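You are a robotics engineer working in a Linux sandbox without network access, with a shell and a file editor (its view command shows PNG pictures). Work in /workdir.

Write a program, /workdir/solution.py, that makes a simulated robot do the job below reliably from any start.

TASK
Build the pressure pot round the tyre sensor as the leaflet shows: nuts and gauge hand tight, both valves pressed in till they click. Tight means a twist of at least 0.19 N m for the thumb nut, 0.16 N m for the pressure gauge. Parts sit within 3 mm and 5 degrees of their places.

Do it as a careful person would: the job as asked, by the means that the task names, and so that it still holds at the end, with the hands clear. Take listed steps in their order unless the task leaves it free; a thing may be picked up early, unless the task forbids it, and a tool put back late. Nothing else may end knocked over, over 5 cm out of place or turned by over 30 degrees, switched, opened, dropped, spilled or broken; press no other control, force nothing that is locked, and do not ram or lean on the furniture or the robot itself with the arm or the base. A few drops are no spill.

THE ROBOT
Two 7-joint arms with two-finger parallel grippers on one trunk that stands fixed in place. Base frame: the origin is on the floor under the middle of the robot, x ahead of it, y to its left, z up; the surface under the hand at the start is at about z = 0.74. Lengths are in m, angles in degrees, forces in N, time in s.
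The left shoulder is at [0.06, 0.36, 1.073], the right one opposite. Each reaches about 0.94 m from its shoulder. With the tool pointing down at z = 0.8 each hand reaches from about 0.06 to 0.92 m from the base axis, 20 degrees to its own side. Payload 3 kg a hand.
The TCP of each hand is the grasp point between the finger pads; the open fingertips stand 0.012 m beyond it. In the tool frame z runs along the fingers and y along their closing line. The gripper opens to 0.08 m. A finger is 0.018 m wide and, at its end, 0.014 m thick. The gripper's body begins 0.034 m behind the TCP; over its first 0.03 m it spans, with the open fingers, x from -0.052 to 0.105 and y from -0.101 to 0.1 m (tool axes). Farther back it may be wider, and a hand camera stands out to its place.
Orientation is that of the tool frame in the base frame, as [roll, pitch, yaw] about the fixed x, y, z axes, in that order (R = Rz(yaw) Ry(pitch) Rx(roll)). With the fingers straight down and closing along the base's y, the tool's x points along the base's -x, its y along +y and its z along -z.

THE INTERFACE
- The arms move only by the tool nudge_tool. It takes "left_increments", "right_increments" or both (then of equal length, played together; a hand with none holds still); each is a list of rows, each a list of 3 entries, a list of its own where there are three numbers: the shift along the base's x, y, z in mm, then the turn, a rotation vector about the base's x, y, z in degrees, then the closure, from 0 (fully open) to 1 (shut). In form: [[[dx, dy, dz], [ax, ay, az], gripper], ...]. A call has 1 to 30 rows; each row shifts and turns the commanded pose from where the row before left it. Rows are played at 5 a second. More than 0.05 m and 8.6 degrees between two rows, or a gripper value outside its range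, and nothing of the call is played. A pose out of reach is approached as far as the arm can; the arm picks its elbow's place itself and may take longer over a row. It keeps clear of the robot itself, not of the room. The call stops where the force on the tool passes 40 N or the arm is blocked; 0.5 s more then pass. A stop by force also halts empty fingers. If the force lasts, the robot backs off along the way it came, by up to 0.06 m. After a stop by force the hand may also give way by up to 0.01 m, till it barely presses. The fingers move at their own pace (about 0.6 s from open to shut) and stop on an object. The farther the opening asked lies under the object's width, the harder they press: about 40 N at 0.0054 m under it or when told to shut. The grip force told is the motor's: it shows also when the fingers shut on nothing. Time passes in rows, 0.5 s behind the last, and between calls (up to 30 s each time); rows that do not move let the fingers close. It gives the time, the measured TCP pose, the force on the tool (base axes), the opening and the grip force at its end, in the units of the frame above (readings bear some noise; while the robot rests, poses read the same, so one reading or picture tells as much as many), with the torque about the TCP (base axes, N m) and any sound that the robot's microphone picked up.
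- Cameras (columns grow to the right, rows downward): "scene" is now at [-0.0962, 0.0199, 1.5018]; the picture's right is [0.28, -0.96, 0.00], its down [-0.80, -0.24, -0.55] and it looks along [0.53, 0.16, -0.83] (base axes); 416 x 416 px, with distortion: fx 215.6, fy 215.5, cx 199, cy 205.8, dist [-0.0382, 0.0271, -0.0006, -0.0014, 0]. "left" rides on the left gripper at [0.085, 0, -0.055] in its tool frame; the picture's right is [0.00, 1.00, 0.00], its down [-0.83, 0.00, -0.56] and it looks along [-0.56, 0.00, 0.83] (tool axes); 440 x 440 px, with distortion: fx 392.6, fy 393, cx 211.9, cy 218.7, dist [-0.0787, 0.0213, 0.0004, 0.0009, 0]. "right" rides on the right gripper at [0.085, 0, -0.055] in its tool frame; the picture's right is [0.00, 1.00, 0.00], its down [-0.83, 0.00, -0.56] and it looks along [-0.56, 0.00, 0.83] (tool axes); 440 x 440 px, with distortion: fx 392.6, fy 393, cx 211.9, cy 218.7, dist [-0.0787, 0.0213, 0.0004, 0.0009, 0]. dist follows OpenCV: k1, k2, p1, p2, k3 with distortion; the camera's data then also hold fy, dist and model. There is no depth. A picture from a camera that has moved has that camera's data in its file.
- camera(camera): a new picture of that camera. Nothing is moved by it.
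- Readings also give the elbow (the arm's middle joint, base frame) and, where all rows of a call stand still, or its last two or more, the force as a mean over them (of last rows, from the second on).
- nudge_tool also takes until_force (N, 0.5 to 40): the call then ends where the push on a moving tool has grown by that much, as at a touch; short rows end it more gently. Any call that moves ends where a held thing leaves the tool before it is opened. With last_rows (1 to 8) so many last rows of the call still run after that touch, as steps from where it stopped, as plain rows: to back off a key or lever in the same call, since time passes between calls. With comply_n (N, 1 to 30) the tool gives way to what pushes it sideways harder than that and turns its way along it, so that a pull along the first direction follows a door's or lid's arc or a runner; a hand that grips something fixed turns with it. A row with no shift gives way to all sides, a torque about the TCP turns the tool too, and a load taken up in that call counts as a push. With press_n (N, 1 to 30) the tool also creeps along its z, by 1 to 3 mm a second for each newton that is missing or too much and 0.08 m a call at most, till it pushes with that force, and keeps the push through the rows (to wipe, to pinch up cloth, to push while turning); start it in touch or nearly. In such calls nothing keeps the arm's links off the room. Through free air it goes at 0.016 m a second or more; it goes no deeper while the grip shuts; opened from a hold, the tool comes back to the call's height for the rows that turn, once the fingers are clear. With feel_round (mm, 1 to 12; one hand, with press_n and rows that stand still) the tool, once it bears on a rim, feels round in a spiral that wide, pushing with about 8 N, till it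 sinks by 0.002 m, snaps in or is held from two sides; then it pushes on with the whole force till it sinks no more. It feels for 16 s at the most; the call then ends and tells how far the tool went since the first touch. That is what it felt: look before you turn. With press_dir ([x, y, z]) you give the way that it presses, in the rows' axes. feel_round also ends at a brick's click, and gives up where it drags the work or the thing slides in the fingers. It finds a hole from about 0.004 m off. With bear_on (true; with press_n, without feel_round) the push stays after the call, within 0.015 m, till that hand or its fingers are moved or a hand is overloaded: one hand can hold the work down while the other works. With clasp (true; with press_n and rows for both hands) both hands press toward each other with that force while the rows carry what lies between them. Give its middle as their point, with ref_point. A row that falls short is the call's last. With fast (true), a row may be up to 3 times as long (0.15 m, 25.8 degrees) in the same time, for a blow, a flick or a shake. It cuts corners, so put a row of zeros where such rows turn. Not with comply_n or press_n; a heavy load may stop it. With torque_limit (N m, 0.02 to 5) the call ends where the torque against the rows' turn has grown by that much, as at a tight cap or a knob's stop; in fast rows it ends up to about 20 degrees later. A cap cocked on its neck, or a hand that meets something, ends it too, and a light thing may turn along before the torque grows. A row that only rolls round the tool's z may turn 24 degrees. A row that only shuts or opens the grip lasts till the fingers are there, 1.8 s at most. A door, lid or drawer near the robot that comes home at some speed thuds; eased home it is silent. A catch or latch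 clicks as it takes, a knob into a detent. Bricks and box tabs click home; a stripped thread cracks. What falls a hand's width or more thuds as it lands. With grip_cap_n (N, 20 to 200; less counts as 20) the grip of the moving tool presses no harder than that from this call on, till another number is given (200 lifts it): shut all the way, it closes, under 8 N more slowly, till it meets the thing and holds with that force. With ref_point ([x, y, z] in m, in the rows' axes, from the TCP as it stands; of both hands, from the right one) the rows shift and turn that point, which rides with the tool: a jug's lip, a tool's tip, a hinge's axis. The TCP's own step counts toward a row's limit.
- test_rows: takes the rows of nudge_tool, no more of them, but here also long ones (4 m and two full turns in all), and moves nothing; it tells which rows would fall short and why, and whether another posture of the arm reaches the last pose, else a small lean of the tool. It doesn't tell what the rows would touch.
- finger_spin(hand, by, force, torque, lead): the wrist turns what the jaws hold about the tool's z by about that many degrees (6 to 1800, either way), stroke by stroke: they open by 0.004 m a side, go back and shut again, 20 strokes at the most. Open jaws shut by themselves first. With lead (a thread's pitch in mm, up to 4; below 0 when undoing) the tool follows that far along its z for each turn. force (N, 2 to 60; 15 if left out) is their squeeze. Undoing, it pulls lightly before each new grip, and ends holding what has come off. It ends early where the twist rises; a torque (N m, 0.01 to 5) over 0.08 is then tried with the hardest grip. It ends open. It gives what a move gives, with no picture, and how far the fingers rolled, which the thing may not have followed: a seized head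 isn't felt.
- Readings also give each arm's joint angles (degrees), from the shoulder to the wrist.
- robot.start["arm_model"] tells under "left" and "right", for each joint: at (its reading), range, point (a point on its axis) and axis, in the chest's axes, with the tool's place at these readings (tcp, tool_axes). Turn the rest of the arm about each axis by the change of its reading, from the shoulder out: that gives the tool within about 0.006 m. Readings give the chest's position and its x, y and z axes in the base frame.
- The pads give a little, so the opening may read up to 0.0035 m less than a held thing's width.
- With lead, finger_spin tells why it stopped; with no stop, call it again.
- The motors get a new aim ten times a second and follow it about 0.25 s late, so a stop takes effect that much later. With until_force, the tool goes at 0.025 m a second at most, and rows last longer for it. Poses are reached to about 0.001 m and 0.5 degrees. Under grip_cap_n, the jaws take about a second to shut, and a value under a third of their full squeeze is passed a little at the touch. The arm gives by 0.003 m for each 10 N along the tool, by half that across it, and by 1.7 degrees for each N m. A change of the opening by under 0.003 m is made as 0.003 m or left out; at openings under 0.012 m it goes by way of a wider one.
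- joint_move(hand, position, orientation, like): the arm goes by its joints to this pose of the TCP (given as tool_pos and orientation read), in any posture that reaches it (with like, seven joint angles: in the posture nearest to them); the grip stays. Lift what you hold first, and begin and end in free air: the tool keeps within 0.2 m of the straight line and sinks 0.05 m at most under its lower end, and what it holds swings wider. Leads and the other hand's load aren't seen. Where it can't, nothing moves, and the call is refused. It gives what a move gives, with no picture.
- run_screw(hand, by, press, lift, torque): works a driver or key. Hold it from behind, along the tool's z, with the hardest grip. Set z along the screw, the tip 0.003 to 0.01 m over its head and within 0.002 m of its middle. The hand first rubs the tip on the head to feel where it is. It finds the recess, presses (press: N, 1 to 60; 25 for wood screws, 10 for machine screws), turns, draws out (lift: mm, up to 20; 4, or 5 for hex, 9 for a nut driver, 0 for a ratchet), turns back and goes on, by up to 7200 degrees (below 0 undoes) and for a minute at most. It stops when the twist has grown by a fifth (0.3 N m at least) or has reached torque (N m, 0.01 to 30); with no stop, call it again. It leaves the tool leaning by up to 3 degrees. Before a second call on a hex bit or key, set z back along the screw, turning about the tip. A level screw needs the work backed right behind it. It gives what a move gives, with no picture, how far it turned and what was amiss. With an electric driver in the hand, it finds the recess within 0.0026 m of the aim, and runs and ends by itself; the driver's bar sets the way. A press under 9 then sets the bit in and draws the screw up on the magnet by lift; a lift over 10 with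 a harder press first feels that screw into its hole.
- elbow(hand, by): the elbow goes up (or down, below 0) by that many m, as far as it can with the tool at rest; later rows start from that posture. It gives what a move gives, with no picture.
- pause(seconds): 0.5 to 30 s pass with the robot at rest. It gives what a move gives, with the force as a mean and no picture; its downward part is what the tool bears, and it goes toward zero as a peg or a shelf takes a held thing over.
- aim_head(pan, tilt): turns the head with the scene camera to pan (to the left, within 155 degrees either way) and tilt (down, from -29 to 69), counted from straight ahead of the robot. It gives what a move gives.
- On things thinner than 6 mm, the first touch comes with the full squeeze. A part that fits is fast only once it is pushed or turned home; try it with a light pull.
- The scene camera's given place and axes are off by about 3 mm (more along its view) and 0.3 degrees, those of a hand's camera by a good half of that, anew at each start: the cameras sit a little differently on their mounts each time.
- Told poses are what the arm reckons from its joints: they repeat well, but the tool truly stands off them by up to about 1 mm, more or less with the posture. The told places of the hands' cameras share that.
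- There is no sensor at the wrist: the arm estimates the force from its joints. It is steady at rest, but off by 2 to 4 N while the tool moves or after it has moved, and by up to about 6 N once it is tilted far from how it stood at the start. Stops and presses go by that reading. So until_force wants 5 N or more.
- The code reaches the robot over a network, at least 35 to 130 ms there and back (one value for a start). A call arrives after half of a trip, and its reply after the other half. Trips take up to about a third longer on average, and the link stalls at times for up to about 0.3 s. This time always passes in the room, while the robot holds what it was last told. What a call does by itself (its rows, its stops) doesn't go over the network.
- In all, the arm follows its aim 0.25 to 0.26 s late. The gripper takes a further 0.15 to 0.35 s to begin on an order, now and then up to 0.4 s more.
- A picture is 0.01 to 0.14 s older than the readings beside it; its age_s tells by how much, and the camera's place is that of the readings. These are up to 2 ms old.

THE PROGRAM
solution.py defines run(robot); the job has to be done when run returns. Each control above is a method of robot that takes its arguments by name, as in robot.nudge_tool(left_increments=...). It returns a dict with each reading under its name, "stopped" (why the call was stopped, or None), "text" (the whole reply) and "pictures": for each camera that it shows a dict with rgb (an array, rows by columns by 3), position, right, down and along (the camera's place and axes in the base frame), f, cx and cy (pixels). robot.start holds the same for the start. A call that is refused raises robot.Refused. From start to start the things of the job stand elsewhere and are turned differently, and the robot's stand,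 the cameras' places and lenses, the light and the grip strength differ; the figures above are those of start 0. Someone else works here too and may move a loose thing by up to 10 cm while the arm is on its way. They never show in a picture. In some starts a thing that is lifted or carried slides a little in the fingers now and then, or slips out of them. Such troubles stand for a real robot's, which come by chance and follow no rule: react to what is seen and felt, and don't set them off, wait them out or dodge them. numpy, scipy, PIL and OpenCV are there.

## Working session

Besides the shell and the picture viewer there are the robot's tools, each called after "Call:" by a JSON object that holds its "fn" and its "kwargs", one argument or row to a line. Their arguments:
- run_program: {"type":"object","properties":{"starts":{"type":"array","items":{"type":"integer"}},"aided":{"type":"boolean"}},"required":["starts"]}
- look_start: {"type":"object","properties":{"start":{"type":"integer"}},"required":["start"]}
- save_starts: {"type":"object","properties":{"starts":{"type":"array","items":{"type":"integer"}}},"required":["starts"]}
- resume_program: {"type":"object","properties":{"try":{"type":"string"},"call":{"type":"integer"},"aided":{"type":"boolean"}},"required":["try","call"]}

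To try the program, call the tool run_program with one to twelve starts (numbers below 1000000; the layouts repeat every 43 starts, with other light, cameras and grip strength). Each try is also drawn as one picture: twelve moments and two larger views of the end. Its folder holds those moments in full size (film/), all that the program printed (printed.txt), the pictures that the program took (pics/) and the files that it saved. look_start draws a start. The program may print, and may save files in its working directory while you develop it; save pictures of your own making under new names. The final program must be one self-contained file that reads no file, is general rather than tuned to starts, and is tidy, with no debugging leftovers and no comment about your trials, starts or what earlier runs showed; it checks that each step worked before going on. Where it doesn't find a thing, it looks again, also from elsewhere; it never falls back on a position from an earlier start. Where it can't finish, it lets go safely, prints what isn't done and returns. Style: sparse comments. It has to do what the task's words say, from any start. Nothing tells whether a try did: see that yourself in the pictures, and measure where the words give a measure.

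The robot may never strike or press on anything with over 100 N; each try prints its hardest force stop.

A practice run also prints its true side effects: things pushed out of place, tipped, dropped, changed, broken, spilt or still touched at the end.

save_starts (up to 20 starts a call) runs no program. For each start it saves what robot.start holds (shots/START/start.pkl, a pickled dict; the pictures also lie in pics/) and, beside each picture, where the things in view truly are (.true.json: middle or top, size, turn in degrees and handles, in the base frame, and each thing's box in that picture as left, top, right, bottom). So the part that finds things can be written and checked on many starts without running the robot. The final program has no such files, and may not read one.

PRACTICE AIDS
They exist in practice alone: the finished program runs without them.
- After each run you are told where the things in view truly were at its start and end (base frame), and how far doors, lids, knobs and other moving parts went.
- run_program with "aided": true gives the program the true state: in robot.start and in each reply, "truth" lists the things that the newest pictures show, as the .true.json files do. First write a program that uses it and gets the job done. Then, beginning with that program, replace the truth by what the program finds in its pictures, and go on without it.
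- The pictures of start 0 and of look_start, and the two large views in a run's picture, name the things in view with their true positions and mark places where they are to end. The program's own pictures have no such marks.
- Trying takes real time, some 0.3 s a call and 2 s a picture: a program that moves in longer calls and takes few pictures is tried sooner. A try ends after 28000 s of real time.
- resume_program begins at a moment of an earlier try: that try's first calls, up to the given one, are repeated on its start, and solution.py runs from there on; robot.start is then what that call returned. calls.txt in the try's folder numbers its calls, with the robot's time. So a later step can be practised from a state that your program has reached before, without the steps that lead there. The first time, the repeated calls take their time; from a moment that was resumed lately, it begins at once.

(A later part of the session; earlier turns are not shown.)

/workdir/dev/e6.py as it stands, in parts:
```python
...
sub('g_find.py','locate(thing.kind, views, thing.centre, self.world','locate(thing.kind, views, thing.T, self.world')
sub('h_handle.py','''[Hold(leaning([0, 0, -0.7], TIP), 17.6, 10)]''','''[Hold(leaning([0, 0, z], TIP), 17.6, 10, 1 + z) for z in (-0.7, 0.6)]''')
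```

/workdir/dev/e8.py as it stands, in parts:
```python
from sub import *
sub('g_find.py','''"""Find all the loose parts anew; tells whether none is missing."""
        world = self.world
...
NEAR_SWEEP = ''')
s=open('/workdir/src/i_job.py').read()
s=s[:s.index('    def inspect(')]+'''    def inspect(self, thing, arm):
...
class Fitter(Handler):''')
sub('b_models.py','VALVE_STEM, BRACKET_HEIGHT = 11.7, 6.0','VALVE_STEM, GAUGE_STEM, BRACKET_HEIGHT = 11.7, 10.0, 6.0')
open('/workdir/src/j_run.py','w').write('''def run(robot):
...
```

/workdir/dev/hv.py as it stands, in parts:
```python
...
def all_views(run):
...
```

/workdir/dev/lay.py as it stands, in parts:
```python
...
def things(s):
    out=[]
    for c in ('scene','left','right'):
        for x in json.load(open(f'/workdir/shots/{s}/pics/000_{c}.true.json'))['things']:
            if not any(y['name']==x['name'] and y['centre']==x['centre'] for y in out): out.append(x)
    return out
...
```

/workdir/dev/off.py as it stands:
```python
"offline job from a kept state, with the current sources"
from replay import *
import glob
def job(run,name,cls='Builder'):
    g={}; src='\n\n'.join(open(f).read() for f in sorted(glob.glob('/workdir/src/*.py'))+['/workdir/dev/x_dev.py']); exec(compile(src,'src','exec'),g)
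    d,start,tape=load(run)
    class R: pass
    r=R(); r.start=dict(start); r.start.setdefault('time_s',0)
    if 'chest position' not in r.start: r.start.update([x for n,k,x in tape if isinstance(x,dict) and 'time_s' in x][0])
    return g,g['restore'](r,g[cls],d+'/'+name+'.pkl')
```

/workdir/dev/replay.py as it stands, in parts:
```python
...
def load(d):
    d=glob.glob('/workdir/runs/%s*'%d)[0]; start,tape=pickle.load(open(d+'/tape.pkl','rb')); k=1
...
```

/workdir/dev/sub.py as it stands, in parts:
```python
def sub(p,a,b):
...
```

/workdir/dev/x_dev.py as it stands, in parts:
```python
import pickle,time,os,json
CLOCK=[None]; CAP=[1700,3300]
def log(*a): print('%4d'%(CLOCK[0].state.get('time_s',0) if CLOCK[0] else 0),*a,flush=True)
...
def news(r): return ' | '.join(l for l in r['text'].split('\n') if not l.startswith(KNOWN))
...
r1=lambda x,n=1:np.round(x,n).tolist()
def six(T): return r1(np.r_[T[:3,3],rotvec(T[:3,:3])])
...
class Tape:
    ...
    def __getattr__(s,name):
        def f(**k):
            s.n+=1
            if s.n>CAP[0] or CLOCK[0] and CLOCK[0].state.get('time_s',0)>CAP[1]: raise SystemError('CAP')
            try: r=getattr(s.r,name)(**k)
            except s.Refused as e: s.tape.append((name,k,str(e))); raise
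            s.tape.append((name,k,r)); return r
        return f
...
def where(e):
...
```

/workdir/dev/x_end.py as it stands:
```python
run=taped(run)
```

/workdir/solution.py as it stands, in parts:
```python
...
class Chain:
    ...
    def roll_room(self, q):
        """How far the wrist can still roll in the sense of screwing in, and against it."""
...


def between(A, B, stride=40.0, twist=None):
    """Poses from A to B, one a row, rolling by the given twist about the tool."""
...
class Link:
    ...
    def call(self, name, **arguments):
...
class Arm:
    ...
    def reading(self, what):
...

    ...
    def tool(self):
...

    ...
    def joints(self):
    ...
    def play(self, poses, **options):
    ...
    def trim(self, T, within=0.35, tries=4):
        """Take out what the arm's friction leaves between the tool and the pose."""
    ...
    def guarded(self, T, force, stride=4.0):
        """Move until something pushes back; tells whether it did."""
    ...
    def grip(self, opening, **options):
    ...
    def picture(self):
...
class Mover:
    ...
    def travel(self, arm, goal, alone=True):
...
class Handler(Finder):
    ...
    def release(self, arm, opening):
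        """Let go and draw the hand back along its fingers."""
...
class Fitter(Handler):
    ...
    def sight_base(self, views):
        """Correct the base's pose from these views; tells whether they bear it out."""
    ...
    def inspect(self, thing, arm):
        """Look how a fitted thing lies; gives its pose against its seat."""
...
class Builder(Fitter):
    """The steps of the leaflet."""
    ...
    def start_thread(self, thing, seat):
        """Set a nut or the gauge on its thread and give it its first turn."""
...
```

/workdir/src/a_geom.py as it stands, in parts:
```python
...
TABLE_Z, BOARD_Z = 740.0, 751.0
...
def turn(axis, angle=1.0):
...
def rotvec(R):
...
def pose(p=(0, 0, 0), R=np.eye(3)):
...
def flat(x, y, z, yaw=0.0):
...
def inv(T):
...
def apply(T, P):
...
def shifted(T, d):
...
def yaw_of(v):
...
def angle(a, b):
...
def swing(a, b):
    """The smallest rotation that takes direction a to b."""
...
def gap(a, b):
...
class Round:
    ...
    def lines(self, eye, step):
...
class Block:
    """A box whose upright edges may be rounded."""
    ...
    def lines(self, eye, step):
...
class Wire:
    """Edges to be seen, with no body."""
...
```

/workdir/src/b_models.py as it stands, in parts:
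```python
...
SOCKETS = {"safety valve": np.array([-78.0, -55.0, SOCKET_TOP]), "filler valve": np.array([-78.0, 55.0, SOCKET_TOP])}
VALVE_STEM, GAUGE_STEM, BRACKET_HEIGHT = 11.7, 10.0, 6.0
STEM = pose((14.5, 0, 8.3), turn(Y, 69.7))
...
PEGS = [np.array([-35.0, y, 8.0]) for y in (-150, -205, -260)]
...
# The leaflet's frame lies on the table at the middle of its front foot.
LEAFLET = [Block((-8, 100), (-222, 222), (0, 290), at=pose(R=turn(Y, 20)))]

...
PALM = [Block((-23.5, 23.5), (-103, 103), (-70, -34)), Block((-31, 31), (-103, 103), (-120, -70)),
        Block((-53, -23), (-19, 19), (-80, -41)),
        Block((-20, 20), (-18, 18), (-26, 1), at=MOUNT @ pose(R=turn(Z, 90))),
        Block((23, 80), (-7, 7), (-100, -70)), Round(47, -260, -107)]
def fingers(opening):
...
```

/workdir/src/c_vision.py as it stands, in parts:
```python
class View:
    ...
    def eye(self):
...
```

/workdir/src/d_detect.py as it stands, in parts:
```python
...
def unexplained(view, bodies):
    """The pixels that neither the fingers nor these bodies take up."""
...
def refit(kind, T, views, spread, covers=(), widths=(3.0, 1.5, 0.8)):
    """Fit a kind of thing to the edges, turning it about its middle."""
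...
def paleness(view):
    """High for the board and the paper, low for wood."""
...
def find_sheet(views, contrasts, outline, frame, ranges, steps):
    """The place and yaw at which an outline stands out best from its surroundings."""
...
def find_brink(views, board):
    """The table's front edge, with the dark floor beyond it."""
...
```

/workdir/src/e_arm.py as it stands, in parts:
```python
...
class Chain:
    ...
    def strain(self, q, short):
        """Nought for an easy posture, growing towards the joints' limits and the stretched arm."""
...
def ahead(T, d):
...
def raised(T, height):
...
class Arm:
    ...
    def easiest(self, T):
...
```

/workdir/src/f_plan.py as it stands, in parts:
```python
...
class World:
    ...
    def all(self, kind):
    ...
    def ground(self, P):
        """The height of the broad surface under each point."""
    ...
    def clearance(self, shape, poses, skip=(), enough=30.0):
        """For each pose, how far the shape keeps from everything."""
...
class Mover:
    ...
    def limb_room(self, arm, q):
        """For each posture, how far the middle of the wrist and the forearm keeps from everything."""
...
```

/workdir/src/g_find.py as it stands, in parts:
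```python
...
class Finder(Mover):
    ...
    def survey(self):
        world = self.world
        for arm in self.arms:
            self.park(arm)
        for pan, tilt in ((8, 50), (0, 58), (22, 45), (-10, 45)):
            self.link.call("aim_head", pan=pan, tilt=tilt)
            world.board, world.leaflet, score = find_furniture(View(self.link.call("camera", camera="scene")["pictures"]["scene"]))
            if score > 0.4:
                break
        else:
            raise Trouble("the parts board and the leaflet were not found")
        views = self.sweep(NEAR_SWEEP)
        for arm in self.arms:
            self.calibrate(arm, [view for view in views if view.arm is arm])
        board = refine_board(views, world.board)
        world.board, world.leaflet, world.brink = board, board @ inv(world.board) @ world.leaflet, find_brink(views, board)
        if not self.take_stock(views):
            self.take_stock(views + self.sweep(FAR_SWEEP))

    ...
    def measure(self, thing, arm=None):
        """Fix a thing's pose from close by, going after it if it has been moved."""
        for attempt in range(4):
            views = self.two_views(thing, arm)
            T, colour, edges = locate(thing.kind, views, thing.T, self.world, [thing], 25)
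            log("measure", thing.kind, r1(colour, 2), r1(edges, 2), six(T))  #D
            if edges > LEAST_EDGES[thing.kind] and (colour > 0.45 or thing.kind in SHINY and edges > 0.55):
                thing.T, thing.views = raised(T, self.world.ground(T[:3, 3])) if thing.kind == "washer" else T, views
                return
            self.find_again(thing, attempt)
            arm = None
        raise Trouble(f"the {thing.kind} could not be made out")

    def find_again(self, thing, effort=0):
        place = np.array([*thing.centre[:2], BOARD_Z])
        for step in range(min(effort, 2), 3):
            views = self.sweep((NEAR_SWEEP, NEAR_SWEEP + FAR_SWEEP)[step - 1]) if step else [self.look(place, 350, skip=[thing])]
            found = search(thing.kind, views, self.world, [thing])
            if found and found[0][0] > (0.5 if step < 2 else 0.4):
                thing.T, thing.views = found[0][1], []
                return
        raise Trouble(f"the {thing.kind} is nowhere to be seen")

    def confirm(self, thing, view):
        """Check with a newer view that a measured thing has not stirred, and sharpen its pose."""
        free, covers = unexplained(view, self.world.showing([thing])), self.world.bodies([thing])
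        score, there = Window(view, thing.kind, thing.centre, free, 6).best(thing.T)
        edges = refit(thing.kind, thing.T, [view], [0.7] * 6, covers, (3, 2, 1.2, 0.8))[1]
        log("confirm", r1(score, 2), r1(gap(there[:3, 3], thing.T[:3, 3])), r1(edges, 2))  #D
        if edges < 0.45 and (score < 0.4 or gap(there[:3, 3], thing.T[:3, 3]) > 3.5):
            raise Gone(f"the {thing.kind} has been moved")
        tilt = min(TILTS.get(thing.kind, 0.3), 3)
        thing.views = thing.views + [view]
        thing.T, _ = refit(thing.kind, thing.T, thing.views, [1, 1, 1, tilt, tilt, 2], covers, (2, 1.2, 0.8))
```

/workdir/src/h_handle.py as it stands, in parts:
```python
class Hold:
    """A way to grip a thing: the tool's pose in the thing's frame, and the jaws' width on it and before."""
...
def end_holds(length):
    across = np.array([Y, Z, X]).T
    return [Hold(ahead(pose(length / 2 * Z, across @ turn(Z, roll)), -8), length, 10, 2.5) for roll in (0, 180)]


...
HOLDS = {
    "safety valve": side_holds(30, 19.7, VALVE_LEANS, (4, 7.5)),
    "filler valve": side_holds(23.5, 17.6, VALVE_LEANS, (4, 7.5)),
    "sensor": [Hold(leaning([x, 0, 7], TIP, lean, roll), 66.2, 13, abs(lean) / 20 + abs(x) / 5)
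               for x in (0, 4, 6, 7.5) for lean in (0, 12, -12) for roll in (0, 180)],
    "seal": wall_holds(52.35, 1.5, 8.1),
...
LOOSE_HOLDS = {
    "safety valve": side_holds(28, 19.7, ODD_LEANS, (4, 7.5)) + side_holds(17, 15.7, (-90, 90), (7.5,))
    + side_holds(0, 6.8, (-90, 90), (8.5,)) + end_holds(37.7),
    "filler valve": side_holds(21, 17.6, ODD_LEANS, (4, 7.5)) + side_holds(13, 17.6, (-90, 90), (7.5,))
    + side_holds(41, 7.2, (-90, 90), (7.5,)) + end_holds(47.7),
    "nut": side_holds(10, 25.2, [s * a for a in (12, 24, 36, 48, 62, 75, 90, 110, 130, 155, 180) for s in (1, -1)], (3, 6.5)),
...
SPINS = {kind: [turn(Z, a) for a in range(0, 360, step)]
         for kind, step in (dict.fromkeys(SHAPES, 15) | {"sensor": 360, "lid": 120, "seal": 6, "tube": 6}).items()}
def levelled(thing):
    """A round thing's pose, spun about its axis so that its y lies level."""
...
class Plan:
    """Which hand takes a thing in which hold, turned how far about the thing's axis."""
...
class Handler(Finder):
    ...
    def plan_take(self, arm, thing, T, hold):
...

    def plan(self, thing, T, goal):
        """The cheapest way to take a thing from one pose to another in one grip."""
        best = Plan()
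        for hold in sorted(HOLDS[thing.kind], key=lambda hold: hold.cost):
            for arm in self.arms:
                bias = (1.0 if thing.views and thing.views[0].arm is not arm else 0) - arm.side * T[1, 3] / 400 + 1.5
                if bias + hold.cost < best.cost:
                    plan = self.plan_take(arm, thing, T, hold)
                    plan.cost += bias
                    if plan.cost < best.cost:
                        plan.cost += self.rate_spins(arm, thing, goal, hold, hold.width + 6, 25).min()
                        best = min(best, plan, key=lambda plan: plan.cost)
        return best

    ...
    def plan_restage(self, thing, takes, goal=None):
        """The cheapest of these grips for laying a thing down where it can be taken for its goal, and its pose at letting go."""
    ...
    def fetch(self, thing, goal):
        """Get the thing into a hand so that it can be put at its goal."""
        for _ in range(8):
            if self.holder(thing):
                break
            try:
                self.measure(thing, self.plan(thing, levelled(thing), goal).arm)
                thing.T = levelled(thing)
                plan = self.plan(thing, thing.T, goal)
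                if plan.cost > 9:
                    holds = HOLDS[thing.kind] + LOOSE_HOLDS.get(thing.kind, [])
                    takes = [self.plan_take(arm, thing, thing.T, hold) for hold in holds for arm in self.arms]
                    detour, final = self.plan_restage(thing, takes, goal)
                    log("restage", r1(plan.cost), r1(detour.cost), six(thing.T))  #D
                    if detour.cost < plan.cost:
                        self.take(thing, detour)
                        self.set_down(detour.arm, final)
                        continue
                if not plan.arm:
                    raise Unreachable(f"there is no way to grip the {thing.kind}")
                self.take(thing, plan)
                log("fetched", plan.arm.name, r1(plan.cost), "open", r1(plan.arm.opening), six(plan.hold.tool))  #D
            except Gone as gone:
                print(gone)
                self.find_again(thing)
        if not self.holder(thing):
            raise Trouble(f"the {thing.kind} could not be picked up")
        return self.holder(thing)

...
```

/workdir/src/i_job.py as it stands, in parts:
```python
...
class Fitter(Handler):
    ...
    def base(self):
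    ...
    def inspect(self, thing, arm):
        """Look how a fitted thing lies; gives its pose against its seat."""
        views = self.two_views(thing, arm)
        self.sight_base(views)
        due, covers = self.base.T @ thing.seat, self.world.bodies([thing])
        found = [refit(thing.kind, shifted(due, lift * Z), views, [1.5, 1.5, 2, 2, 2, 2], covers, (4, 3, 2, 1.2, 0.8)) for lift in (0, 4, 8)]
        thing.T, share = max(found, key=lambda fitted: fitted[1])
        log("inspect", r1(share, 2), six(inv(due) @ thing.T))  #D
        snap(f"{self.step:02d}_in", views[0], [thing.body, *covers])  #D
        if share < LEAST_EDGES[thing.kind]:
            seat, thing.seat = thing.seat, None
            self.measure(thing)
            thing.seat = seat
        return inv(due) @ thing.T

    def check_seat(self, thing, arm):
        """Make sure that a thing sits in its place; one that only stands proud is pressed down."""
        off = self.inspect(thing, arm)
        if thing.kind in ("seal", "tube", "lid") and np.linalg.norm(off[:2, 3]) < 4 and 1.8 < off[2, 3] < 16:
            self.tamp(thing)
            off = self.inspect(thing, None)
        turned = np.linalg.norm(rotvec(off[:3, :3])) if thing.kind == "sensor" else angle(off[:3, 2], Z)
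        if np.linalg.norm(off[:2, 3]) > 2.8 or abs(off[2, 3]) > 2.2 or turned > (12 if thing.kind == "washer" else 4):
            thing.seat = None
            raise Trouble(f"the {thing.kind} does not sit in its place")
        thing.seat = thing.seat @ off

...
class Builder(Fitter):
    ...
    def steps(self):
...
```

```bash
cd /workdir/dev; python3 - <<'E'
from off import *
import numpy as np
g,j=job('034_start95','k00_step'); globals().update(g)
w=j.world
v=w.all('safety valve')[0]; v.T=pose([766.2, 77.9, 745.9],turn([80.2, 23.8, -4.6])); v.T=levelled(v)
print(r1(v.T[:3,2],2), r1(v.centre))
for h in end_holds(37.7):
  for arm in j.arms:
    poses=np.array([v.T@pose(R=R)@h.tool for R in SPINS[v.kind]])
    for T in poses:
        if T[2,2]<-.6:
            print(arm.name,r1(T[:3,2],2),r1(T[:3,0],1),'fing',r1([w.clearance(fingers(h.gape),[ahead(T,-d)],[v])[0] for d in (0,15,45)]),'palm',r1([w.clearance(PALM,[ahead(T,-d)],[v])[0] for d in (0,15,45)]),'strain',r1(j.strain(arm,T[None])), 'limb',r1(j.limb_room(arm,arm.easiest(T)[None])), r1(arm.easiest(T),0))
E
```

```text
REPLAY OFF right [-282.6, 189.7, 31.8, -0.0, 0.0, -0.1]
REPLAY OFF left [-118.7, 213.5, -148.9, -0.0, 5.0, -0.0]
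[0.24, -0.97, 0.11] [770.6, 59.9, 748.0]
right [0.03, -0.11, -0.99] [1.0, 0.2, 0.0] fing [-0.2, 8.4, 19.7] palm [-53.7, -51.1, -39.8] strain [inf] limb [166.8] [32.0, 78.0, -1.0, 37.0, -5.0, 66.0, -160.0]
right [0.28, -0.04, -0.96] [0.9, 0.3, 0.3] fing [-2.4, 11.9, 29.7] palm [-28.1, -19.2, -1.5] strain [0.7] limb [149.2] [31.0, 75.0, 2.0, 48.0, -17.0, 46.0, -152.0]
right [0.51, 0.03, -0.86] [0.8, 0.3, 0.5] fing [-4.2, 8.7, 24.6] palm [-1.2, 10.2, 16.7] strain [0.1] limb [123.1] [37.0, 68.0, -9.0, 67.0, -23.0, 20.0, -140.0]
right [0.71, 0.09, -0.7] [0.7, 0.2, 0.7] fing [-5.4, 5.1, 15.2] palm [-5.1, 0.6, -10.5] strain [0.3] limb [88.3] [51.0, 73.0, -31.0, 74.0, -18.0, -0.0, -127.0]
right [-0.67, -0.24, -0.7] [0.7, 0.1, -0.7] fing [-16.2, -21.5, -32.2] palm [-54.0, -53.9, -54.0] strain [inf] limb [173.9] [27.0, 82.0, 7.0, 27.0, 0.0, 101.0, -162.0]
right [-0.46, -0.21, -0.86] [0.9, 0.2, -0.5] fing [-6.7, -8.4, -11.8] palm [-53.9, -53.8, -53.8] strain [inf] limb [184.3] [29.0, 80.0, 3.0, 29.0, -1.0, 94.0, -162.0]
right [-0.23, -0.17, -0.96] [0.9, 0.2, -0.3] fing [-2.4, 3.4, 7.5] palm [-53.5, -53.7, -54.0] strain [inf] limb [187.1] [30.0, 79.0, 2.0, 32.0, -4.0, 82.0, -161.0]
left [0.03, -0.11, -0.99] [1.0, 0.2, 0.0] fing [-0.2, 8.4, 19.7] palm [-53.7, -51.1, -39.8] strain [0.0] limb [117.3] [18.0, 65.0, 6.0, 65.0, -1.0, 47.0, -146.0]
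left [0.28, -0.04, -0.96] [0.9, 0.3, 0.3] fing [-2.4, 11.9, 29.7] palm [-28.1, -19.2, -1.5] strain [inf] limb [79.2] [23.0, 59.0, 0.0, 80.0, -10.0, 26.0, -134.0]
left [0.51, 0.03, -0.86] [0.8, 0.3, 0.5] fing [-4.2, 8.7, 24.6] palm [-1.2, 10.2, 16.7] strain [inf] limb [52.2] [34.0, 59.0, -14.0, 87.0, -23.0, 10.0, -114.0]
left [0.71, 0.09, -0.7] [0.7, 0.2, 0.7] fing [-5.4, 5.1, 15.2] palm [-5.1, 0.6, -10.5] strain [inf] limb [42.4] [54.0, 68.0, -40.0, 89.0, -30.0, -3.0, -87.0]
left [-0.67, -0.24, -0.7] [0.7, 0.1, -0.7] fing [-16.2, -21.5, -32.2] palm [-54.0, -53.9, -54.0] strain [inf] limb [138.4] [6.0, 78.0, 22.0, 42.0, 3.0, 93.0, -151.0]
left [-0.46, -0.21, -0.86] [0.9, 0.2, -0.5] fing [-6.7, -8.4, -11.8] palm [-53.9, -53.8, -53.8] strain [inf] limb [126.2] [15.0, 93.0, 19.0, 11.0, 0.0, 95.0, -150.0]
left [-0.23, -0.17, -0.96] [0.9, 0.2, -0.3] fing [-2.4, 3.4, 7.5] palm [-53.5, -53.7, -54.0] strain [inf] limb [127.7] [17.0, 86.0, 11.0, 23.0, 2.0, 80.0, -149.0]
right [0.03, -0.11, -0.99] [-1.0, -0.2, 0.0] fing [-0.2, 8.4, 19.7] palm [-11.4, -5.8, 5.5] strain [inf] limb [166.8] [32.0, 78.0, -1.0, 37.0, -5.0, 66.0, 20.0]
right [0.28, -0.04, -0.96] [-0.9, -0.3, -0.3] fing [-2.4, 11.9, 29.7] palm [0.6, 9.4, 27.2] strain [0.7] limb [149.2] [31.0, 75.0, 2.0, 48.0, -17.0, 46.0, 28.0]
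right [0.51, 0.03, -0.86] [-0.8, -0.3, -0.5] fing [-4.2, 8.7, 24.6] palm [-5.0, 1.1, 13.0] strain [0.1] limb [123.1] [37.0, 68.0, -9.0, 67.0, -23.0, 20.0, 40.0]
right [0.71, 0.09, -0.7] [-0.7, -0.2, -0.7] fing [-5.4, 5.1, 15.2] palm [-29.6, -19.0, -5.1] strain [0.3] limb [88.3] [51.0, 73.0, -31.0, 74.0, -18.0, -0.0, 53.0]
right [-0.67, -0.24, -0.7] [-0.7, -0.1, 0.7] fing [-16.2, -21.5, -32.2] palm [-54.0, -53.9, -54.0] strain [inf] limb [173.9] [27.0, 82.0, 7.0, 27.0, 0.0, 101.0, 19.0]
right [-0.46, -0.21, -0.86] [-0.9, -0.2, 0.5] fing [-6.7, -8.4, -11.8] palm [-51.8, -52.3, -53.7] strain [inf] limb [184.3] [29.0, 80.0, 3.0, 29.0, -1.0, 94.0, 18.0]
right [-0.23, -0.17, -0.96] [-0.9, -0.2, 0.3] fing [-2.4, 3.4, 7.5] palm [-25.7, -23.7, -19.6] strain [inf] limb [187.1] [30.0, 79.0, 2.0, 32.0, -4.0, 82.0, 19.0]
left [0.03, -0.11, -0.99] [-1.0, -0.2, 0.0] fing [-0.2, 8.4, 19.7] palm [-11.4, -5.8, 5.5] strain [0.0] limb [117.3] [18.0, 65.0, 6.0, 65.0, -1.0, 47.0, 34.0]
left [0.28, -0.04, -0.96] [-0.9, -0.3, -0.3] fing [-2.4, 11.9, 29.7] palm [0.6, 9.4, 27.2] strain [inf] limb [79.2] [23.0, 59.0, 0.0, 80.0, -10.0, 26.0, 46.0]
left [0.51, 0.03, -0.86] [-0.8, -0.3, -0.5] fing [-4.2, 8.7, 24.6] palm [-5.0, 1.1, 13.0] strain [inf] limb [52.2] [34.0, 59.0, -14.0, 87.0, -23.0, 10.0, 66.0]
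left [0.71, 0.09, -0.7] [-0.7, -0.2, -0.7] fing [-5.4, 5.1, 15.2] palm [-29.6, -19.0, -5.1] strain [inf] limb [42.4] [54.0, 68.0, -40.0, 89.0, -30.0, -3.0, 93.0]
left [-0.67, -0.24, -0.7] [-0.7, -0.1, 0.7] fing [-16.2, -21.5, -32.2] palm [-54.0, -53.9, -54.0] strain [inf] limb [138.4] [6.0, 78.0, 22.0, 42.0, 3.0, 93.0, 29.0]
left [-0.46, -0.21, -0.86] [-0.9, -0.2, 0.5] fing [-6.7, -8.4, -11.8] palm [-51.8, -52.3, -53.7] strain [inf] limb [126.2] [15.0, 93.0, 19.0, 11.0, 0.0, 95.0, 30.0]
left [-0.23, -0.17, -0.96] [-0.9, -0.2, 0.3] fing [-2.4, 3.4, 7.5] palm [-25.7, -23.7, -19.6] strain [inf] limb [127.7] [17.0, 86.0, 11.0, 23.0, 2.0, 80.0, 31.0]
```

```bash
cd /workdir/dev; cat sub.py; cat build.py; python3 - <<'E'
from sub import *
sub('h_handle.py','''    return [Hold(ahead(pose(length / 2 * Z, across @ turn(Z, roll)), -8), length, 10, 2.5) for roll in (0, 180)]
''','''    return [Hold(ahead(pose(length / 2 * Z, across @ turn(X, tip) @ turn(Z, roll + skew)), -depth), length, 10, abs(skew) / 8 + depth / 3)
            for roll in (0, 180) for skew in (0, 10, -10) for tip in (0, -6) for depth in (8, 10.5)]
''')
E
python3 - <<'E'
from off import *
import numpy as np,time
g,j=job('034_start95','k00_step'); globals().update(g)
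w=j.world
v=w.all('safety valve')[0]; v.T=pose([766.2, 77.9, 745.9],turn([80.2, 23.8, -4.6])); v.T=levelled(v)
for lf in (0,-10):
  w.leaflet=shifted(w.leaflet,lf*X)
  t0=time.time()
  for k,h in enumerate(end_holds(37.7)):
    for arm in j.arms:
      p=j.plan_take(arm,v,v.T,h)
      if np.isfinite(p.cost): T=v.T@pose(R=p.spin)@h.tool; print(lf,k,arm.name,r1(p.cost),r1(T[:3,2],2),r1(T[:3,1],2))
  print(time.time()-t0)
h=end_holds(37.7)[2]; print([r1((v.T@pose(R=R)@h.tool)[:3,1:3].T,2) for R in SPINS[v.kind][:2]])
E
```

```text
def sub(p,a,b):
    p='/workdir/src/'+p if '/' not in p else p
    s=open(p).read(); assert s.count(a)==1,(p,s.count(a),a); open(p,'w').write(s.replace(a,b))
def meth(p,name,new,indent='    '):
    "replace a def (up to the next def/class of the same or lower indent) by new text"
    import re
    p='/workdir/src/'+p; L=open(p).read().split('\n')
    i=[k for k,l in enumerate(L) if l.startswith(indent+'def '+name+'(')]; assert len(i)==1,(name,i); i=i[0]; k=i+1
    while k<len(L) and (not L[k].strip() or L[k].startswith(indent+' ')): k+=1
    while not L[k-1].strip(): k-=1
    L[i:k]=new.strip('\n').split('\n') if new.strip() else []
    open(p,'w').write('\n'.join(L))
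import sys,glob
final='--final' in sys.argv; args=[a for a in sys.argv[1:] if a!='--final']
skip=[a[1:] for a in args if a.startswith('-')]
parts=[open(f).read().strip('\n') for f in sorted(glob.glob('/workdir/src/*.py')) if not any(f.split('/')[-1].startswith(k) for k in skip)]
parts+=[open('/workdir/dev/'+a).read().strip('\n') for a in args if not a.startswith('-')]
text='\n\n\n'.join(parts)+'\n'
if final: text=''.join(l for l in text.splitlines(True) if not l.rstrip().endswith('#D'))
compile(text,'solution.py','exec')
open('/workdir/solution.py','w').write(text)
REPLAY OFF right [-282.6, 189.7, 31.8, -0.0, 0.0, -0.1]
REPLAY OFF left [-118.7, 213.5, -148.9, -0.0, 5.0, -0.0]
0 17 right 6.7 [0.28, -0.04, -0.96] [-0.07, 1.0, -0.06]
0.14777255058288574
0.07593584060668945
[[[0.23, -0.95, 0.21], [0.05, -0.21, -0.98]], [[0.21, -0.96, 0.21], [0.3, -0.14, -0.94]]]
```

```bash
cd /workdir/dev; cat replay.py; python3 - <<'E'
from sub import *
sub('h_handle.py','''    return [Hold(ahead(pose(length / 2 * Z, across @ turn(X, tip) @ turn(Z, roll + skew)), -depth), length, 10, abs(skew) / 8 + depth / 3)
            for roll in (0, 180) for skew in (0, 10, -10) for tip in (0, -6) for depth in (8, 10.5)]
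''','''    return [Hold(ahead(pose(length / 2 * Z, across @ turn(Z, roll)), -depth), length, 10, depth / 3) for roll in (0, 180) for depth in (8, 10.5)]
''')
E
python3 - <<'E'
from off import *
import numpy as np,time
g,j=job('034_start95','k00_step'); globals().update(g)
w=j.world
v=w.all('safety valve')[0]; v.T=pose([766.2, 77.9, 745.9],turn([80.2, 23.8, -4.6])); v.T=levelled(v)
w.leaflet=flat(795.2,92.8,740,-7)
LEAFLET[0].lo[0]=-2
for skew in (0,-8,-14,8):
 for level in (0,1):
  R=turn(Z,skew)@(swing(v.T[:3,2],v.T[:3,2]*[1,1,0]) if level else np.eye(3))
  P=pose(v.centre,R)@pose(-v.centre)
  for k,h in enumerate(end_holds(37.7)):
    for arm in j.arms:
     for extra in (0,5,10):
      p=j.plan_take(arm,v,P@v.T@pose(R=turn(Z,extra)),h)
      if np.isfinite(p.cost): T=P@v.T@pose(R=turn(Z,extra))@pose(R=p.spin)@h.tool; print(skew,level,extra,k,arm.name,r1(p.cost),r1(T[:3,2],2),r1(T[:3,1],2),r1(w.clearance(PALM,[T],[v])),r1(w.clearance(fingers(47.7),[T],[v])))
E
```

```text
"replay a recorded run offline"
import pickle,sys,os,glob,numpy as np
class End(BaseException): pass
def load(d):
    d=glob.glob('/workdir/runs/%s*'%d)[0]; start,tape=pickle.load(open(d+'/tape.pkl','rb')); k=1
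    while os.path.exists(d+'/tape%d.pkl'%k): tape+=pickle.load(open(d+'/tape%d.pkl'%k,'rb')); k+=1
    return d,start,tape
class Replay:
    offline=1
    class Refused(Exception): pass
    def __init__(s,d,stop): s.d,s.start,s.tape=load(d); s.k=0; s.stop=stop
    def __getattr__(s,name):
        def f(**k):
            if s.k>=len(s.tape) or s.tape[s.k][2].__class__ is dict and s.tape[s.k][2].get('time_s',0)>s.stop: raise End('tape ended')
            n,a,r=s.tape[s.k]; s.k+=1
            if n!=name: raise End(f'diverged at {s.k}: {name} vs {n}')
            if isinstance(r,str): raise s.Refused(r)
            return r
        return f
def replay(d,own=True,patch=None,stop=1e9):
    "returns (globals, frames' locals at the point where it ended)"
    R=Replay(d,stop); g={}; f=R.d+'/solution.py' if own else '/workdir/solution.py'; exec(compile(open(f).read(),f,'exec'),g)
    if patch: patch(g)
    os.makedirs('/tmp/replay',exist_ok=True); os.chdir('/tmp/replay'); L={}
    try: g['run'](R)
    except BaseException as e:
        tb=e.__traceback__; print('ended:',repr(e),'at call',R.k)
        while tb: L[tb.tb_frame.f_code.co_name]=tb.tb_frame.f_locals; tb=tb.tb_next
    return g,L
REPLAY OFF right [-282.6, 189.7, 31.8, -0.0, 0.0, -0.1]
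REPLAY OFF left [-118.7, 213.5, -148.9, -0.0, 5.0, -0.0]
-8 1 5 1 right 7.4 [0.57, 0.06, -0.82] [0.1, -1.0, -0.0] [2.7] [1.6]
-8 1 5 2 right 4.9 [0.34, 0.03, -0.94] [-0.1, 1.0, 0.0] [6.4] [1.1]
-8 1 0 3 right 7.6 [0.26, 0.03, -0.97] [-0.1, 1.0, 0.0] [2.9] [3.9]
-8 1 5 3 right 4.8 [0.34, 0.03, -0.94] [-0.1, 1.0, 0.0] [7.8] [3.5]
-8 1 0 3 left 7.2 [0.26, 0.03, -0.97] [-0.1, 1.0, 0.0] [2.9] [3.9]
-14 1 5 1 right 6.8 [0.57, -0.0, -0.82] [-0.01, -1.0, -0.0] [3.6] [1.6]
-14 1 0 2 right 7.1 [0.26, -0.0, -0.97] [0.01, 1.0, 0.0] [2.7] [1.8]
-14 1 5 2 right 4.9 [0.34, -0.0, -0.94] [0.01, 1.0, 0.0] [6.9] [1.1]
-14 1 0 2 left 6.5 [0.26, -0.0, -0.97] [0.01, 1.0, 0.0] [2.7] [1.8]
-14 1 0 3 right 7.0 [0.26, -0.0, -0.97] [0.01, 1.0, 0.0] [4.2] [4.2]
-14 1 5 3 right 4.6 [0.34, -0.0, -0.94] [0.01, 1.0, 0.0] [8.3] [3.5]
-14 1 0 3 left 6.4 [0.26, -0.0, -0.97] [0.01, 1.0, 0.0] [4.2] [4.2]
```

```bash
cd /workdir/dev; cat hv.py cv.py; ls ../runs | tr '\n' ' '
```

```text
"views of a run without kept state: mounts and tints are worked out again"
from data import *
from replay import load
import pickle,os
def all_views(run):
    d,start,tape=load(run); st=start; out=[]
    arms={h:NS(mount=MOUNT,tint=None,name=h,opening=80) for h in('right','left')}; scene=None
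    for n,a,r in tape:
        if isinstance(r,str): continue
        if 'time_s' in r: st=r
        if n=='camera' and a['camera']=='scene': scene=r['pictures']['scene']
        elif n=='camera':
            h=a['camera']; arms[h].opening=1000*st[h+'_grip_width']; v=View(r['pictures'][h],arms[h]); v.time=st['time_s']; out.append(v)
    c=d+'/world.pkl'; w=World()
    if not os.path.exists(c):
        w.board,w.leaflet,_=find_furniture(View(scene)); M={}
        for h,arm in arms.items():
            V=[v for v in out[:8] if v.arm is arm]; arm.mount=max((find_mount(v) for v in V),key=lambda f:f[1])[0]; arm.tint=np.median([board_tint(v,w.board) for v in V],0); M[h]=arm.mount,arm.tint
        for v in out: v.camera=v.tool@v.arm.mount
        b=refine_board(out[:8],w.board); pickle.dump((b,b@inv(w.board)@w.leaflet,find_brink(out[:8],b),M),open(c,'wb'))
    w.board,w.leaflet,w.brink,M=pickle.load(open(c,'rb'))
    for h,arm in arms.items(): arm.mount,arm.tint=M[h]
    for v in out: v.camera=v.tool@v.arm.mount
    return w,out
def crop(v,P,mm,size=150):
    uv=v.project(P); half=mm*v.focal[0]/np.linalg.norm(P-v.eye); k=size/(2*half)
    im=cv2.warpAffine(v.rgb[...,::-1],np.array([[k,0,size/2-k*uv[0]],[0,k,size/2-k*uv[1]]]),(size,size),flags=cv2.INTER_CUBIC)
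    return np.clip(im*120/max(np.median(v.rgb),20),0,255).astype(np.uint8)
"all hand views of a run from its tape, with the kept mounts (current sources)"
from data import *
from replay import load
import glob
def hand_views(run):
    d,start,tape=load(run); ks=sorted(glob.glob(d+'/k*.pkl')); k=pickle.load(open(ks[0],'rb')); st=start; out=[]
    arms={h:NS(mount=a[0],tint=a[1],name=h) for h,a in zip(('right','left'),k['arms'])}
    for n,a,r in tape:
        if isinstance(r,str): continue
        if 'time_s' in r: st=r
        if n=='camera' and a['camera']!='scene' and 'time_s' in st:
            h=a['camera']; arms[h].opening=1000*st[h+'_grip_width']; v=View(r['pictures'][h],arms[h]); v.time=st['time_s']; out.append(v)
    return out
def at(V,*ts): return [min(V,key=lambda v:abs(v.time-t)) for t in ts]
def kept(run,name): return pickle.load(open(glob.glob('/workdir/runs/%s*'%run)[0]+'/'+name+'.pkl','rb'))
002_start1 005_start21 006_start0 007_start38 008_start3 009_start12 010_start12 011_start3 011_start38 012_start3 012_start38 013_start48 013_start50 013_start53 013_start54 013_start56 013_start59 013_start61 013_start65 013_start76 013_start80 013_start83 013_start84 014_start0 015_start0 016_start0 017_start0 018_start1 019_start1 020_start1 021_start1 022_start1 023_start1 024_start1 025_start1 026_start1 027_start1 028_start1 029_start1 030_start1 031_start1 032_start44 032_start45 032_start48 032_start51 033_start44 033_start45 033_start48 033_start52 034_start87 034_start88 034_start91 034_start95 
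```

```bash
cd /workdir/dev; python3 - <<'E'
from sub import *
s=open('/workdir/src/d_detect.py').read().rstrip('\n')
s+='''


def refine_leaflet(views, leaflet):
    """The leaflet's pose from its foot, where the hands' pictures show that."""
    x, y, _ = leaflet[:3, 3]
    yaw = yaw_of(leaflet[:3, 0])
    contrasts = [np.where(unexplained(view, []) > 0, paleness(view) + 0.3 * np.log(view.light + 2), np.nan) for view in views]
    foot, score = find_sheet(views, contrasts, Wire([[0, 200, 0], [0, -200, 0]]).lines(None, 10), pose(TABLE_Z * Z),
                             [(x - 30, x + 30), (y, y), (yaw - 5, yaw + 5)], (4, 2, 1))
    log("leaflet", r1(score, 2), six(leaflet), six(foot))  #D
    return shifted(foot, TABLE_Z * Z) if score > 0.5 else leaflet
'''
open('/workdir/src/d_detect.py','w').write(s)
E
cat > /tmp/t.py <<'E'
import sys; sys.path.insert(0,'/workdir/dev')
from hv import *
import data,glob,os
from lay import things
data.__dict__.setdefault('log',print)
g=refine_leaflet.__globals__; g['log']=lambda *a:print(*a); g['r1']=lambda x,n=1:np.round(x,n).tolist(); g['six']=lambda T:np.round([T[0,3],T[1,3],yaw_of(T[:3,0])],1).tolist()
import replay
for r in sorted(glob.glob('/workdir/runs/03[2-4]*'))+sorted(glob.glob('/workdir/runs/01[4]*')):
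    r=os.path.basename(r)
    if not os.path.exists('/workdir/runs/'+r+'/tape.pkl'): continue
    def load1(d):
        d=glob.glob('/workdir/runs/%s*'%d)[0]; a,b=pickle.load(open(d+'/tape.pkl','rb')); return d,a,b[:60]
    all_views.__globals__['load']=load1
    try: w,V=all_views(r)
    except Exception as e: print(r,e); continue
    s=int(r.split('start')[1])%43
    L=[(round(x['centre'][0]*1000-96.5*np.cos(np.radians(x['yaw']+90))),round(x['centre'][1]*1000-96.5*np.sin(np.radians(x['yaw']+90))),x['yaw']+90) for x in things(s) if 'leaflet' in x['name']]
    print(r,L,end=' '); refine_leaflet(V[:8],w.leaflet)
E
python3 /tmp/t.py
```

```text
032_start44 [] leaflet 1.0 [885.3, 50.0, 6.4] [889.3, 51.0, 4.2]
032_start48 [] leaflet 1.0 [792.5, 71.1, -5.2] [790.5, 70.1, -5.0]
032_start51 [] leaflet 1.0 [903.8, 69.1, 1.9] [899.8, 60.1, 1.3]
033_start44 [] leaflet 1.0 [886.3, 51.9, 6.7] [889.3, 52.9, 4.1]
033_start45 [(797, 132, 1.0)] leaflet 1.0 [804.4, 126.7, 1.3] [797.4, 124.7, 1.1]
033_start48 [] leaflet 1.0 [794.2, 70.9, -5.1] [790.2, 65.9, -4.9]
033_start52 [(795, 93, -7.0)] leaflet 1.0 [799.9, 86.6, -7.2] [795.9, 89.6, -7.0]
034_start87 [] leaflet 1.0 [890.1, 52.1, 5.9] [890.1, 43.1, 4.1]
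034_start88 [(797, 132, 1.0)] leaflet 1.0 [805.6, 122.6, 4.7] [798.6, 127.6, 1.3]
034_start91 [] leaflet 1.0 [798.0, 70.2, -4.0] [791.0, 69.2, -4.4]
034_start95 [(795, 93, -7.0)] leaflet 1.0 [804.8, 89.2, -6.9] [795.8, 84.2, -7.1]
```

```bash
cd /workdir/dev; python3 - <<'E'
from sub import *
sub('d_detect.py','if score > 0.5 else leaflet','if score > 0.5 else shifted(leaflet, -8 * X)')
sub('b_models.py','Block((-8, 100), (-222, 222)','Block((-2, 100), (-222, 222)')
sub('b_models.py','11.7, 10.0, 6.0','11.7, 9.0, 6.0')
sub('g_find.py','''        world.board, world.leaflet, world.brink = board, board @ inv(world.board) @ world.leaflet, find_brink(views, board)
''','''        world.leaflet = refine_leaflet(views, board @ inv(world.board) @ world.leaflet)
        world.board, world.brink = board, find_brink(views, board)
''')
sub('g_find.py','''                thing.T, thing.views = raised(T, self.world.ground(T[:3, 3])) if thing.kind == "washer" else T, views
''','''                thing.T, thing.views = self.bedded(T) if thing.kind == "washer" else T, views
                log("versus", versus(thing))  #D
''')
sub('g_find.py','''    def find_again(''','''    def bedded(self, T):
        """A washer's pose, raised to the peg or the surface under it."""
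        pegs = [peg[2] for peg in apply(self.world.board, PEGS) if gap(peg, T[:3, 3]) < 5 and T[2, 3] > peg[2] - 4.5]
        return raised(T, pegs[0] - 0.3 if pegs else self.world.ground(T[:3, 3]))

    def find_again(''')
sub('g_find.py','if edges < 0.45 and (score','if edges < (0.33 if thing.kind == "washer" else 0.45) and (score')
sub('g_find.py','''        thing.T, _ = refit(thing.kind, thing.T, thing.views, [1, 1, 1, tilt, tilt, 2], covers, (2, 1.2, 0.8))
''','''        T, _ = refit(thing.kind, thing.T, thing.views, [1, 1, 1, tilt, tilt, 2], covers, (2, 1.2, 0.8))
        thing.T = self.bedded(T) if thing.kind == "washer" else T
''')
sub('h_handle.py','''    def plan(self, thing, T, goal):''','''    def plan_askew(self, thing, holds):
        """Grips a little off the thing's axes, for where the true ones have no room."""
        axis, plans = thing.T[:3, 2], []
        level = swing(axis, axis * [1, 1, 0]) if abs(axis[2]) < 0.35 else np.eye(3)
        for skew, spin in itertools.product((0, 10, -10), (0, 5, 10)):
            T = pose(thing.centre, turn(Z, skew) @ level) @ pose(-thing.centre) @ thing.T @ pose(R=turn(Z, spin))
            for plan in (self.plan_take(arm, thing, T, hold) for hold in holds for arm in self.arms):
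                hold = copy.copy(plan.hold)
                hold.tool = inv(thing.T) @ T @ pose(R=plan.spin) @ hold.tool
                plans.append(Plan(plan.cost + abs(skew) / 10, plan.arm, hold))
        return plans

    def plan(self, thing, T, goal):''')
sub('h_handle.py','''                    detour, final = self.plan_restage(thing, takes, goal)
''','''                    detour, final = self.plan_restage(thing, takes, goal)
                    if not plan.arm and not detour.arm:
                        detour, final = self.plan_restage(thing, self.plan_askew(thing, holds), goal)
''')
sub('i_job.py','''        turned = np.linalg.norm(rotvec(off[:3, :3])) if thing.kind == "sensor" else angle(off[:3, 2], Z)
''','''        turned = np.linalg.norm(rotvec(off[:3, :3])) if thing.kind == "sensor" else angle(off[:3, 2], Z)
        if thing.kind == "washer" and np.linalg.norm(off[:2, 3]) < 3.5 and off[2, 3] > -4:
            off, turned = np.eye(4), 0
''')
sub('i_job.py','turned > (12 if thing.kind == "washer" else 4)','turned > 4')
sub('i_job.py','''        log("inspect", r1(share, 2), six(inv(due) @ thing.T))  #D''','''        log("inspect", r1(share, 2), six(inv(due) @ thing.T), versus(thing))  #D''')
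s=open('x_dev.py').read()
s=s.replace("            s.tape.append((name,k,r)); return r","            s.tape.append((name,k,r)); TRUTH[0]=r.get('truth') or TRUTH[0]; return r")
s=s.replace("CLOCK=[None];","TRUTH=[None]; CLOCK=[None];")
s+='''
NAMES={'base':'pot base','seal':'rubber seal','tube':'pot tube','lid':'pot lid','gauge':'pressure gauge','sensor':'sealed tyre sensor','safety valve':'safety valve','filler valve':'filler valve','washer':'thick washer','nut':'thumb nut'}
def true_of(thing):
    T=TRUTH[0]; T=T.get('things',T) if isinstance(T,dict) else T
    return min((t for t in T or [] if t['name']==NAMES[thing.kind]),key=lambda t:np.linalg.norm(np.array(t['centre'])*1e3-thing.centre),default=None)
def versus(thing):
    try:
        t=true_of(thing)
        return '' if not t else 'TRUE d=%s tilt %s/%d yaw %s z %s'%(r1(thing.centre-1e3*np.array(t['centre'])),t['tilt'],angle(thing.T[:3,2],Z),t['yaw'],t['centre'][2])
    except Exception as e: return repr(e)
'''
open('x_dev.py','w').write(s)
E
grep -n "STEP 9" -A32 ../runs/034_start91/printed.txt | cut -c1-170 | head -50;  grep -n "STEP 7" -A26 ../runs/034_start91/printed.txt | cut -c1-170 | head -50; python3 - <<'E'
from off import *
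import numpy as np,time
g,j=job('034_start95','k00_step'); globals().update(g)
w=j.world
v=w.all('safety valve')[0]; v.T=pose([766.2, 77.9, 745.9],turn([80.2, 23.8, -4.6])); v.T=levelled(v)
w.leaflet=flat(795.8,84.2,740,-7.1)
t0=time.time()
goal=j.base.T@pose(j.steps()[0][2])
P=j.plan_askew(v,HOLDS[v.kind]+LOOSE_HOLDS[v.kind]); print(time.time()-t0,sorted(r1(p.cost) for p in P)[:10])
d,f=j.plan_restage(v,P,goal); print(time.time()-t0,d.cost,d.arm and d.arm.name,six(f),r1((v.T@d.hold.tool),2))
E
```

```text
121: 535 STEP 7 washer
122- 553 measure washer 0.88 0.68 [527.7, -126.4, 758.5, -0.3, -0.5, 0.0]
123- 554 confirm 0.14 0.8 0.64
124- 563 fetched right 2.2 open 16.1 [0.0, 0.0, 7.5, 0.0, 180.0, 0.0]
125- 566 grip 0.59 [-1.4, -0.1, -0.8, -1.6, -0.3, 0.0] 16.1
126- 566 base 0.61 [0.1, 0.1, -0.1, 0.0, 0.1, 0.1]
127- 567 grip 0.59 [-0.5, 0.0, 0.4, 0.3, -0.7, -0.0] 16.1
128- 567 base 0.6 [-0.1, 0.1, 0.0, 0.0, 0.0, -0.1]
129- 573 lower False [0.8, -0.1, 6.7] [-1.5, 4.1, 1.4]
130- 582 base 0.69 [-0.0, 0.3, -0.2, -0.0, 0.0, 0.0]
131- 582 inspect 0.64 [-0.2, -0.6, -0.0, -0.5, -0.5, 0.0]
132- 582 STEP 8 washer
133- 587 measure washer 0.87 0.75 [527.3, -235.8, 758.8, -0.7, -0.6, 0.0]
134- 593 confirm 0.46 1.0 0.57
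135- 603 fetched right 2.1 open 17.2 [0.0, 0.0, 7.5, 0.0, 180.0, 0.0]
136- 606 grip 0.76 [-0.6, 0.2, 0.2, 3.0, 1.6, -0.0] 17.2
137- 606 base 0.52 [-0.3, -0.1, 0.6, 0.0, -0.1, -0.0]
138- 608 grip 0.74 [-0.2, -0.0, 0.2, 0.1, -0.1, 0.0] 17.2
139- 608 base 0.55 [0.2, 0.1, -0.1, 0.0, -0.1, -0.0]
140- 612 lower False [0.8, 0.5, 6.5] [3.0, 2.0, 1.0]
141- 623 base 0.59 [0.6, -0.0, -0.5, 0.0, -0.0, -0.1]
142- 623 inspect 0.51 [-0.0, 0.7, 5.4, 1.0, 0.9, -0.0]
143-washer: the washer does not sit in its place
144- 623 TROUBLE check_seat < fit_on_rods < see_through
145- 628 base 0.69 [0.0, -0.1, 0.3, 0.1, -0.1, 0.0]
146- 638 measure washer 0.0 0.62 [532.6, 77.9, 838.9, 1.0, 0.9, 14.7]
147- 638 restage inf inf [532.6, 77.9, 838.9, 1.0, 0.9, 14.7]
REPLAY OFF right [-282.6, 189.7, 31.8, -0.0, 0.0, -0.1]
REPLAY OFF left [-118.7, 213.5, -148.9, -0.0, 5.0, -0.0]
2.747875213623047 [5.7, 5.9, 6.6, 7.1, 7.1, 7.3, 7.5, 7.6, inf, inf]
19.207327604293823 11.389731599225236 right [418.2, -143.6, 760.8, 0.0, 90.0, 0.0] [[-0.94, -0.06, 0.34, 767.01], [-0.06, 1.0, 0.02, 59.46], [-0.34, -0.0, -0.94, 757.83], [0.0, 0.0, 0.0, 1.0]]
```

```bash
cd /workdir/dev; cat > x_nut.py <<'E'
def yaw(j,arm,thing):
    j.link.call('camera',camera=arm.name); t=true_of(thing); return t and (t['yaw'],t['centre'][2],t['tilt'])
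def fs(j,arm,thing,**k):
    r=j.link.call('finger_spin',hand=arm.name,lead=1.0,**k); arm.aim,arm.closure=arm.tool,1-arm.opening/80
    log('fs',k,news(r)[:90],'YAW',yaw(j,arm,thing),r1(arm.tool[2,3]),r1(arm.joints[6]))
    return r
def curve(j,arm,thing):
    w=arm.opening; fw,bw=arm.chain.roll_room(arm.joints)
    if fw<70 or bw<70: arm.play(between(arm.aim,arm.aim,twist=-70 if fw<70 else 70))
    t0=arm.reading('torque')[2]; arm.grip(0,grip_cap_n=200); R0=arm.tool; log('curve',t0,arm.reading('torque')[2],arm.reading('grasp_force'),r1(arm.opening),yaw(j,arm,thing)); tot=0
    for d in [1.5]*4+[-1.5]*8+[-8]*4+[3]*24:
        T=arm.aim@pose(R=turn(Z,d)); arm.play([T]); a=arm.reading('torque')[2]; arm.play([T,T]); tot+=d
        log('c',tot,r1(yaw_of((inv(R0)@arm.tool)[:3,0])),a,arm.reading('torque')[2],r1(arm.reading('force')),yaw(j,arm,thing))
    arm.grip(w)
def regrip(j,thing):
    plan=min((j.plan_take(arm,thing,thing.T,HOLDS[thing.kind][0]) for arm in j.arms),key=lambda p:p.cost); arm,tool=plan.arm,pose(R=plan.spin)@plan.hold.tool
    j.travel(arm,ahead(thing.T@tool,-22)); j.sight_base([arm.picture()]); arm.grip(plan.hold.gape); arm.guarded(thing.T@tool,9); arm.trim(thing.T@tool,.5,2); return arm
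def fit_screwed(j,thing,seat):
    k=j.step-10; arm=j.start_thread(thing,seat); log('YAW0',yaw(j,arm,thing))
    for _ in range(4):
        if fs(j,arm,thing,by=1800,force=(15,30,45,15)[k],torque=(.24,.24,.2,.22)[k])['stopped']: break
    thing.seat=shifted(seat,.3*Z); thing.T=j.base.T@thing.seat
    if k in (0,3): curve(j,arm,thing)
    for t in ((),(.12,.19,.24,.28,.32,.36),(.19,.24),())[k]: fs(j,arm,thing,by=60,force=60,torque=t)
    j.release(arm,min(arm.opening+4,80))
    if k==2:
        for nut in j.world.all('nut'):
            j.inspect(nut,None); nut.T=j.base.T@nut.seat; arm=regrip(j,nut); log('again',yaw(j,arm,nut)); fs(j,arm,nut,by=90,force=60,torque=.24); j.release(arm,min(arm.opening+4,80))
    if k==3: j.inspect(thing,None)
Builder.fit_screwed=fit_screwed
CAP[:]=[2200,2900]
E
python3 build.py x_dev.py x_nut.py x_end.py; cd ..; python3 -m pyflakes solution.py 2>&1 | head
```

```text
python3.13: No module named pyflakes
```

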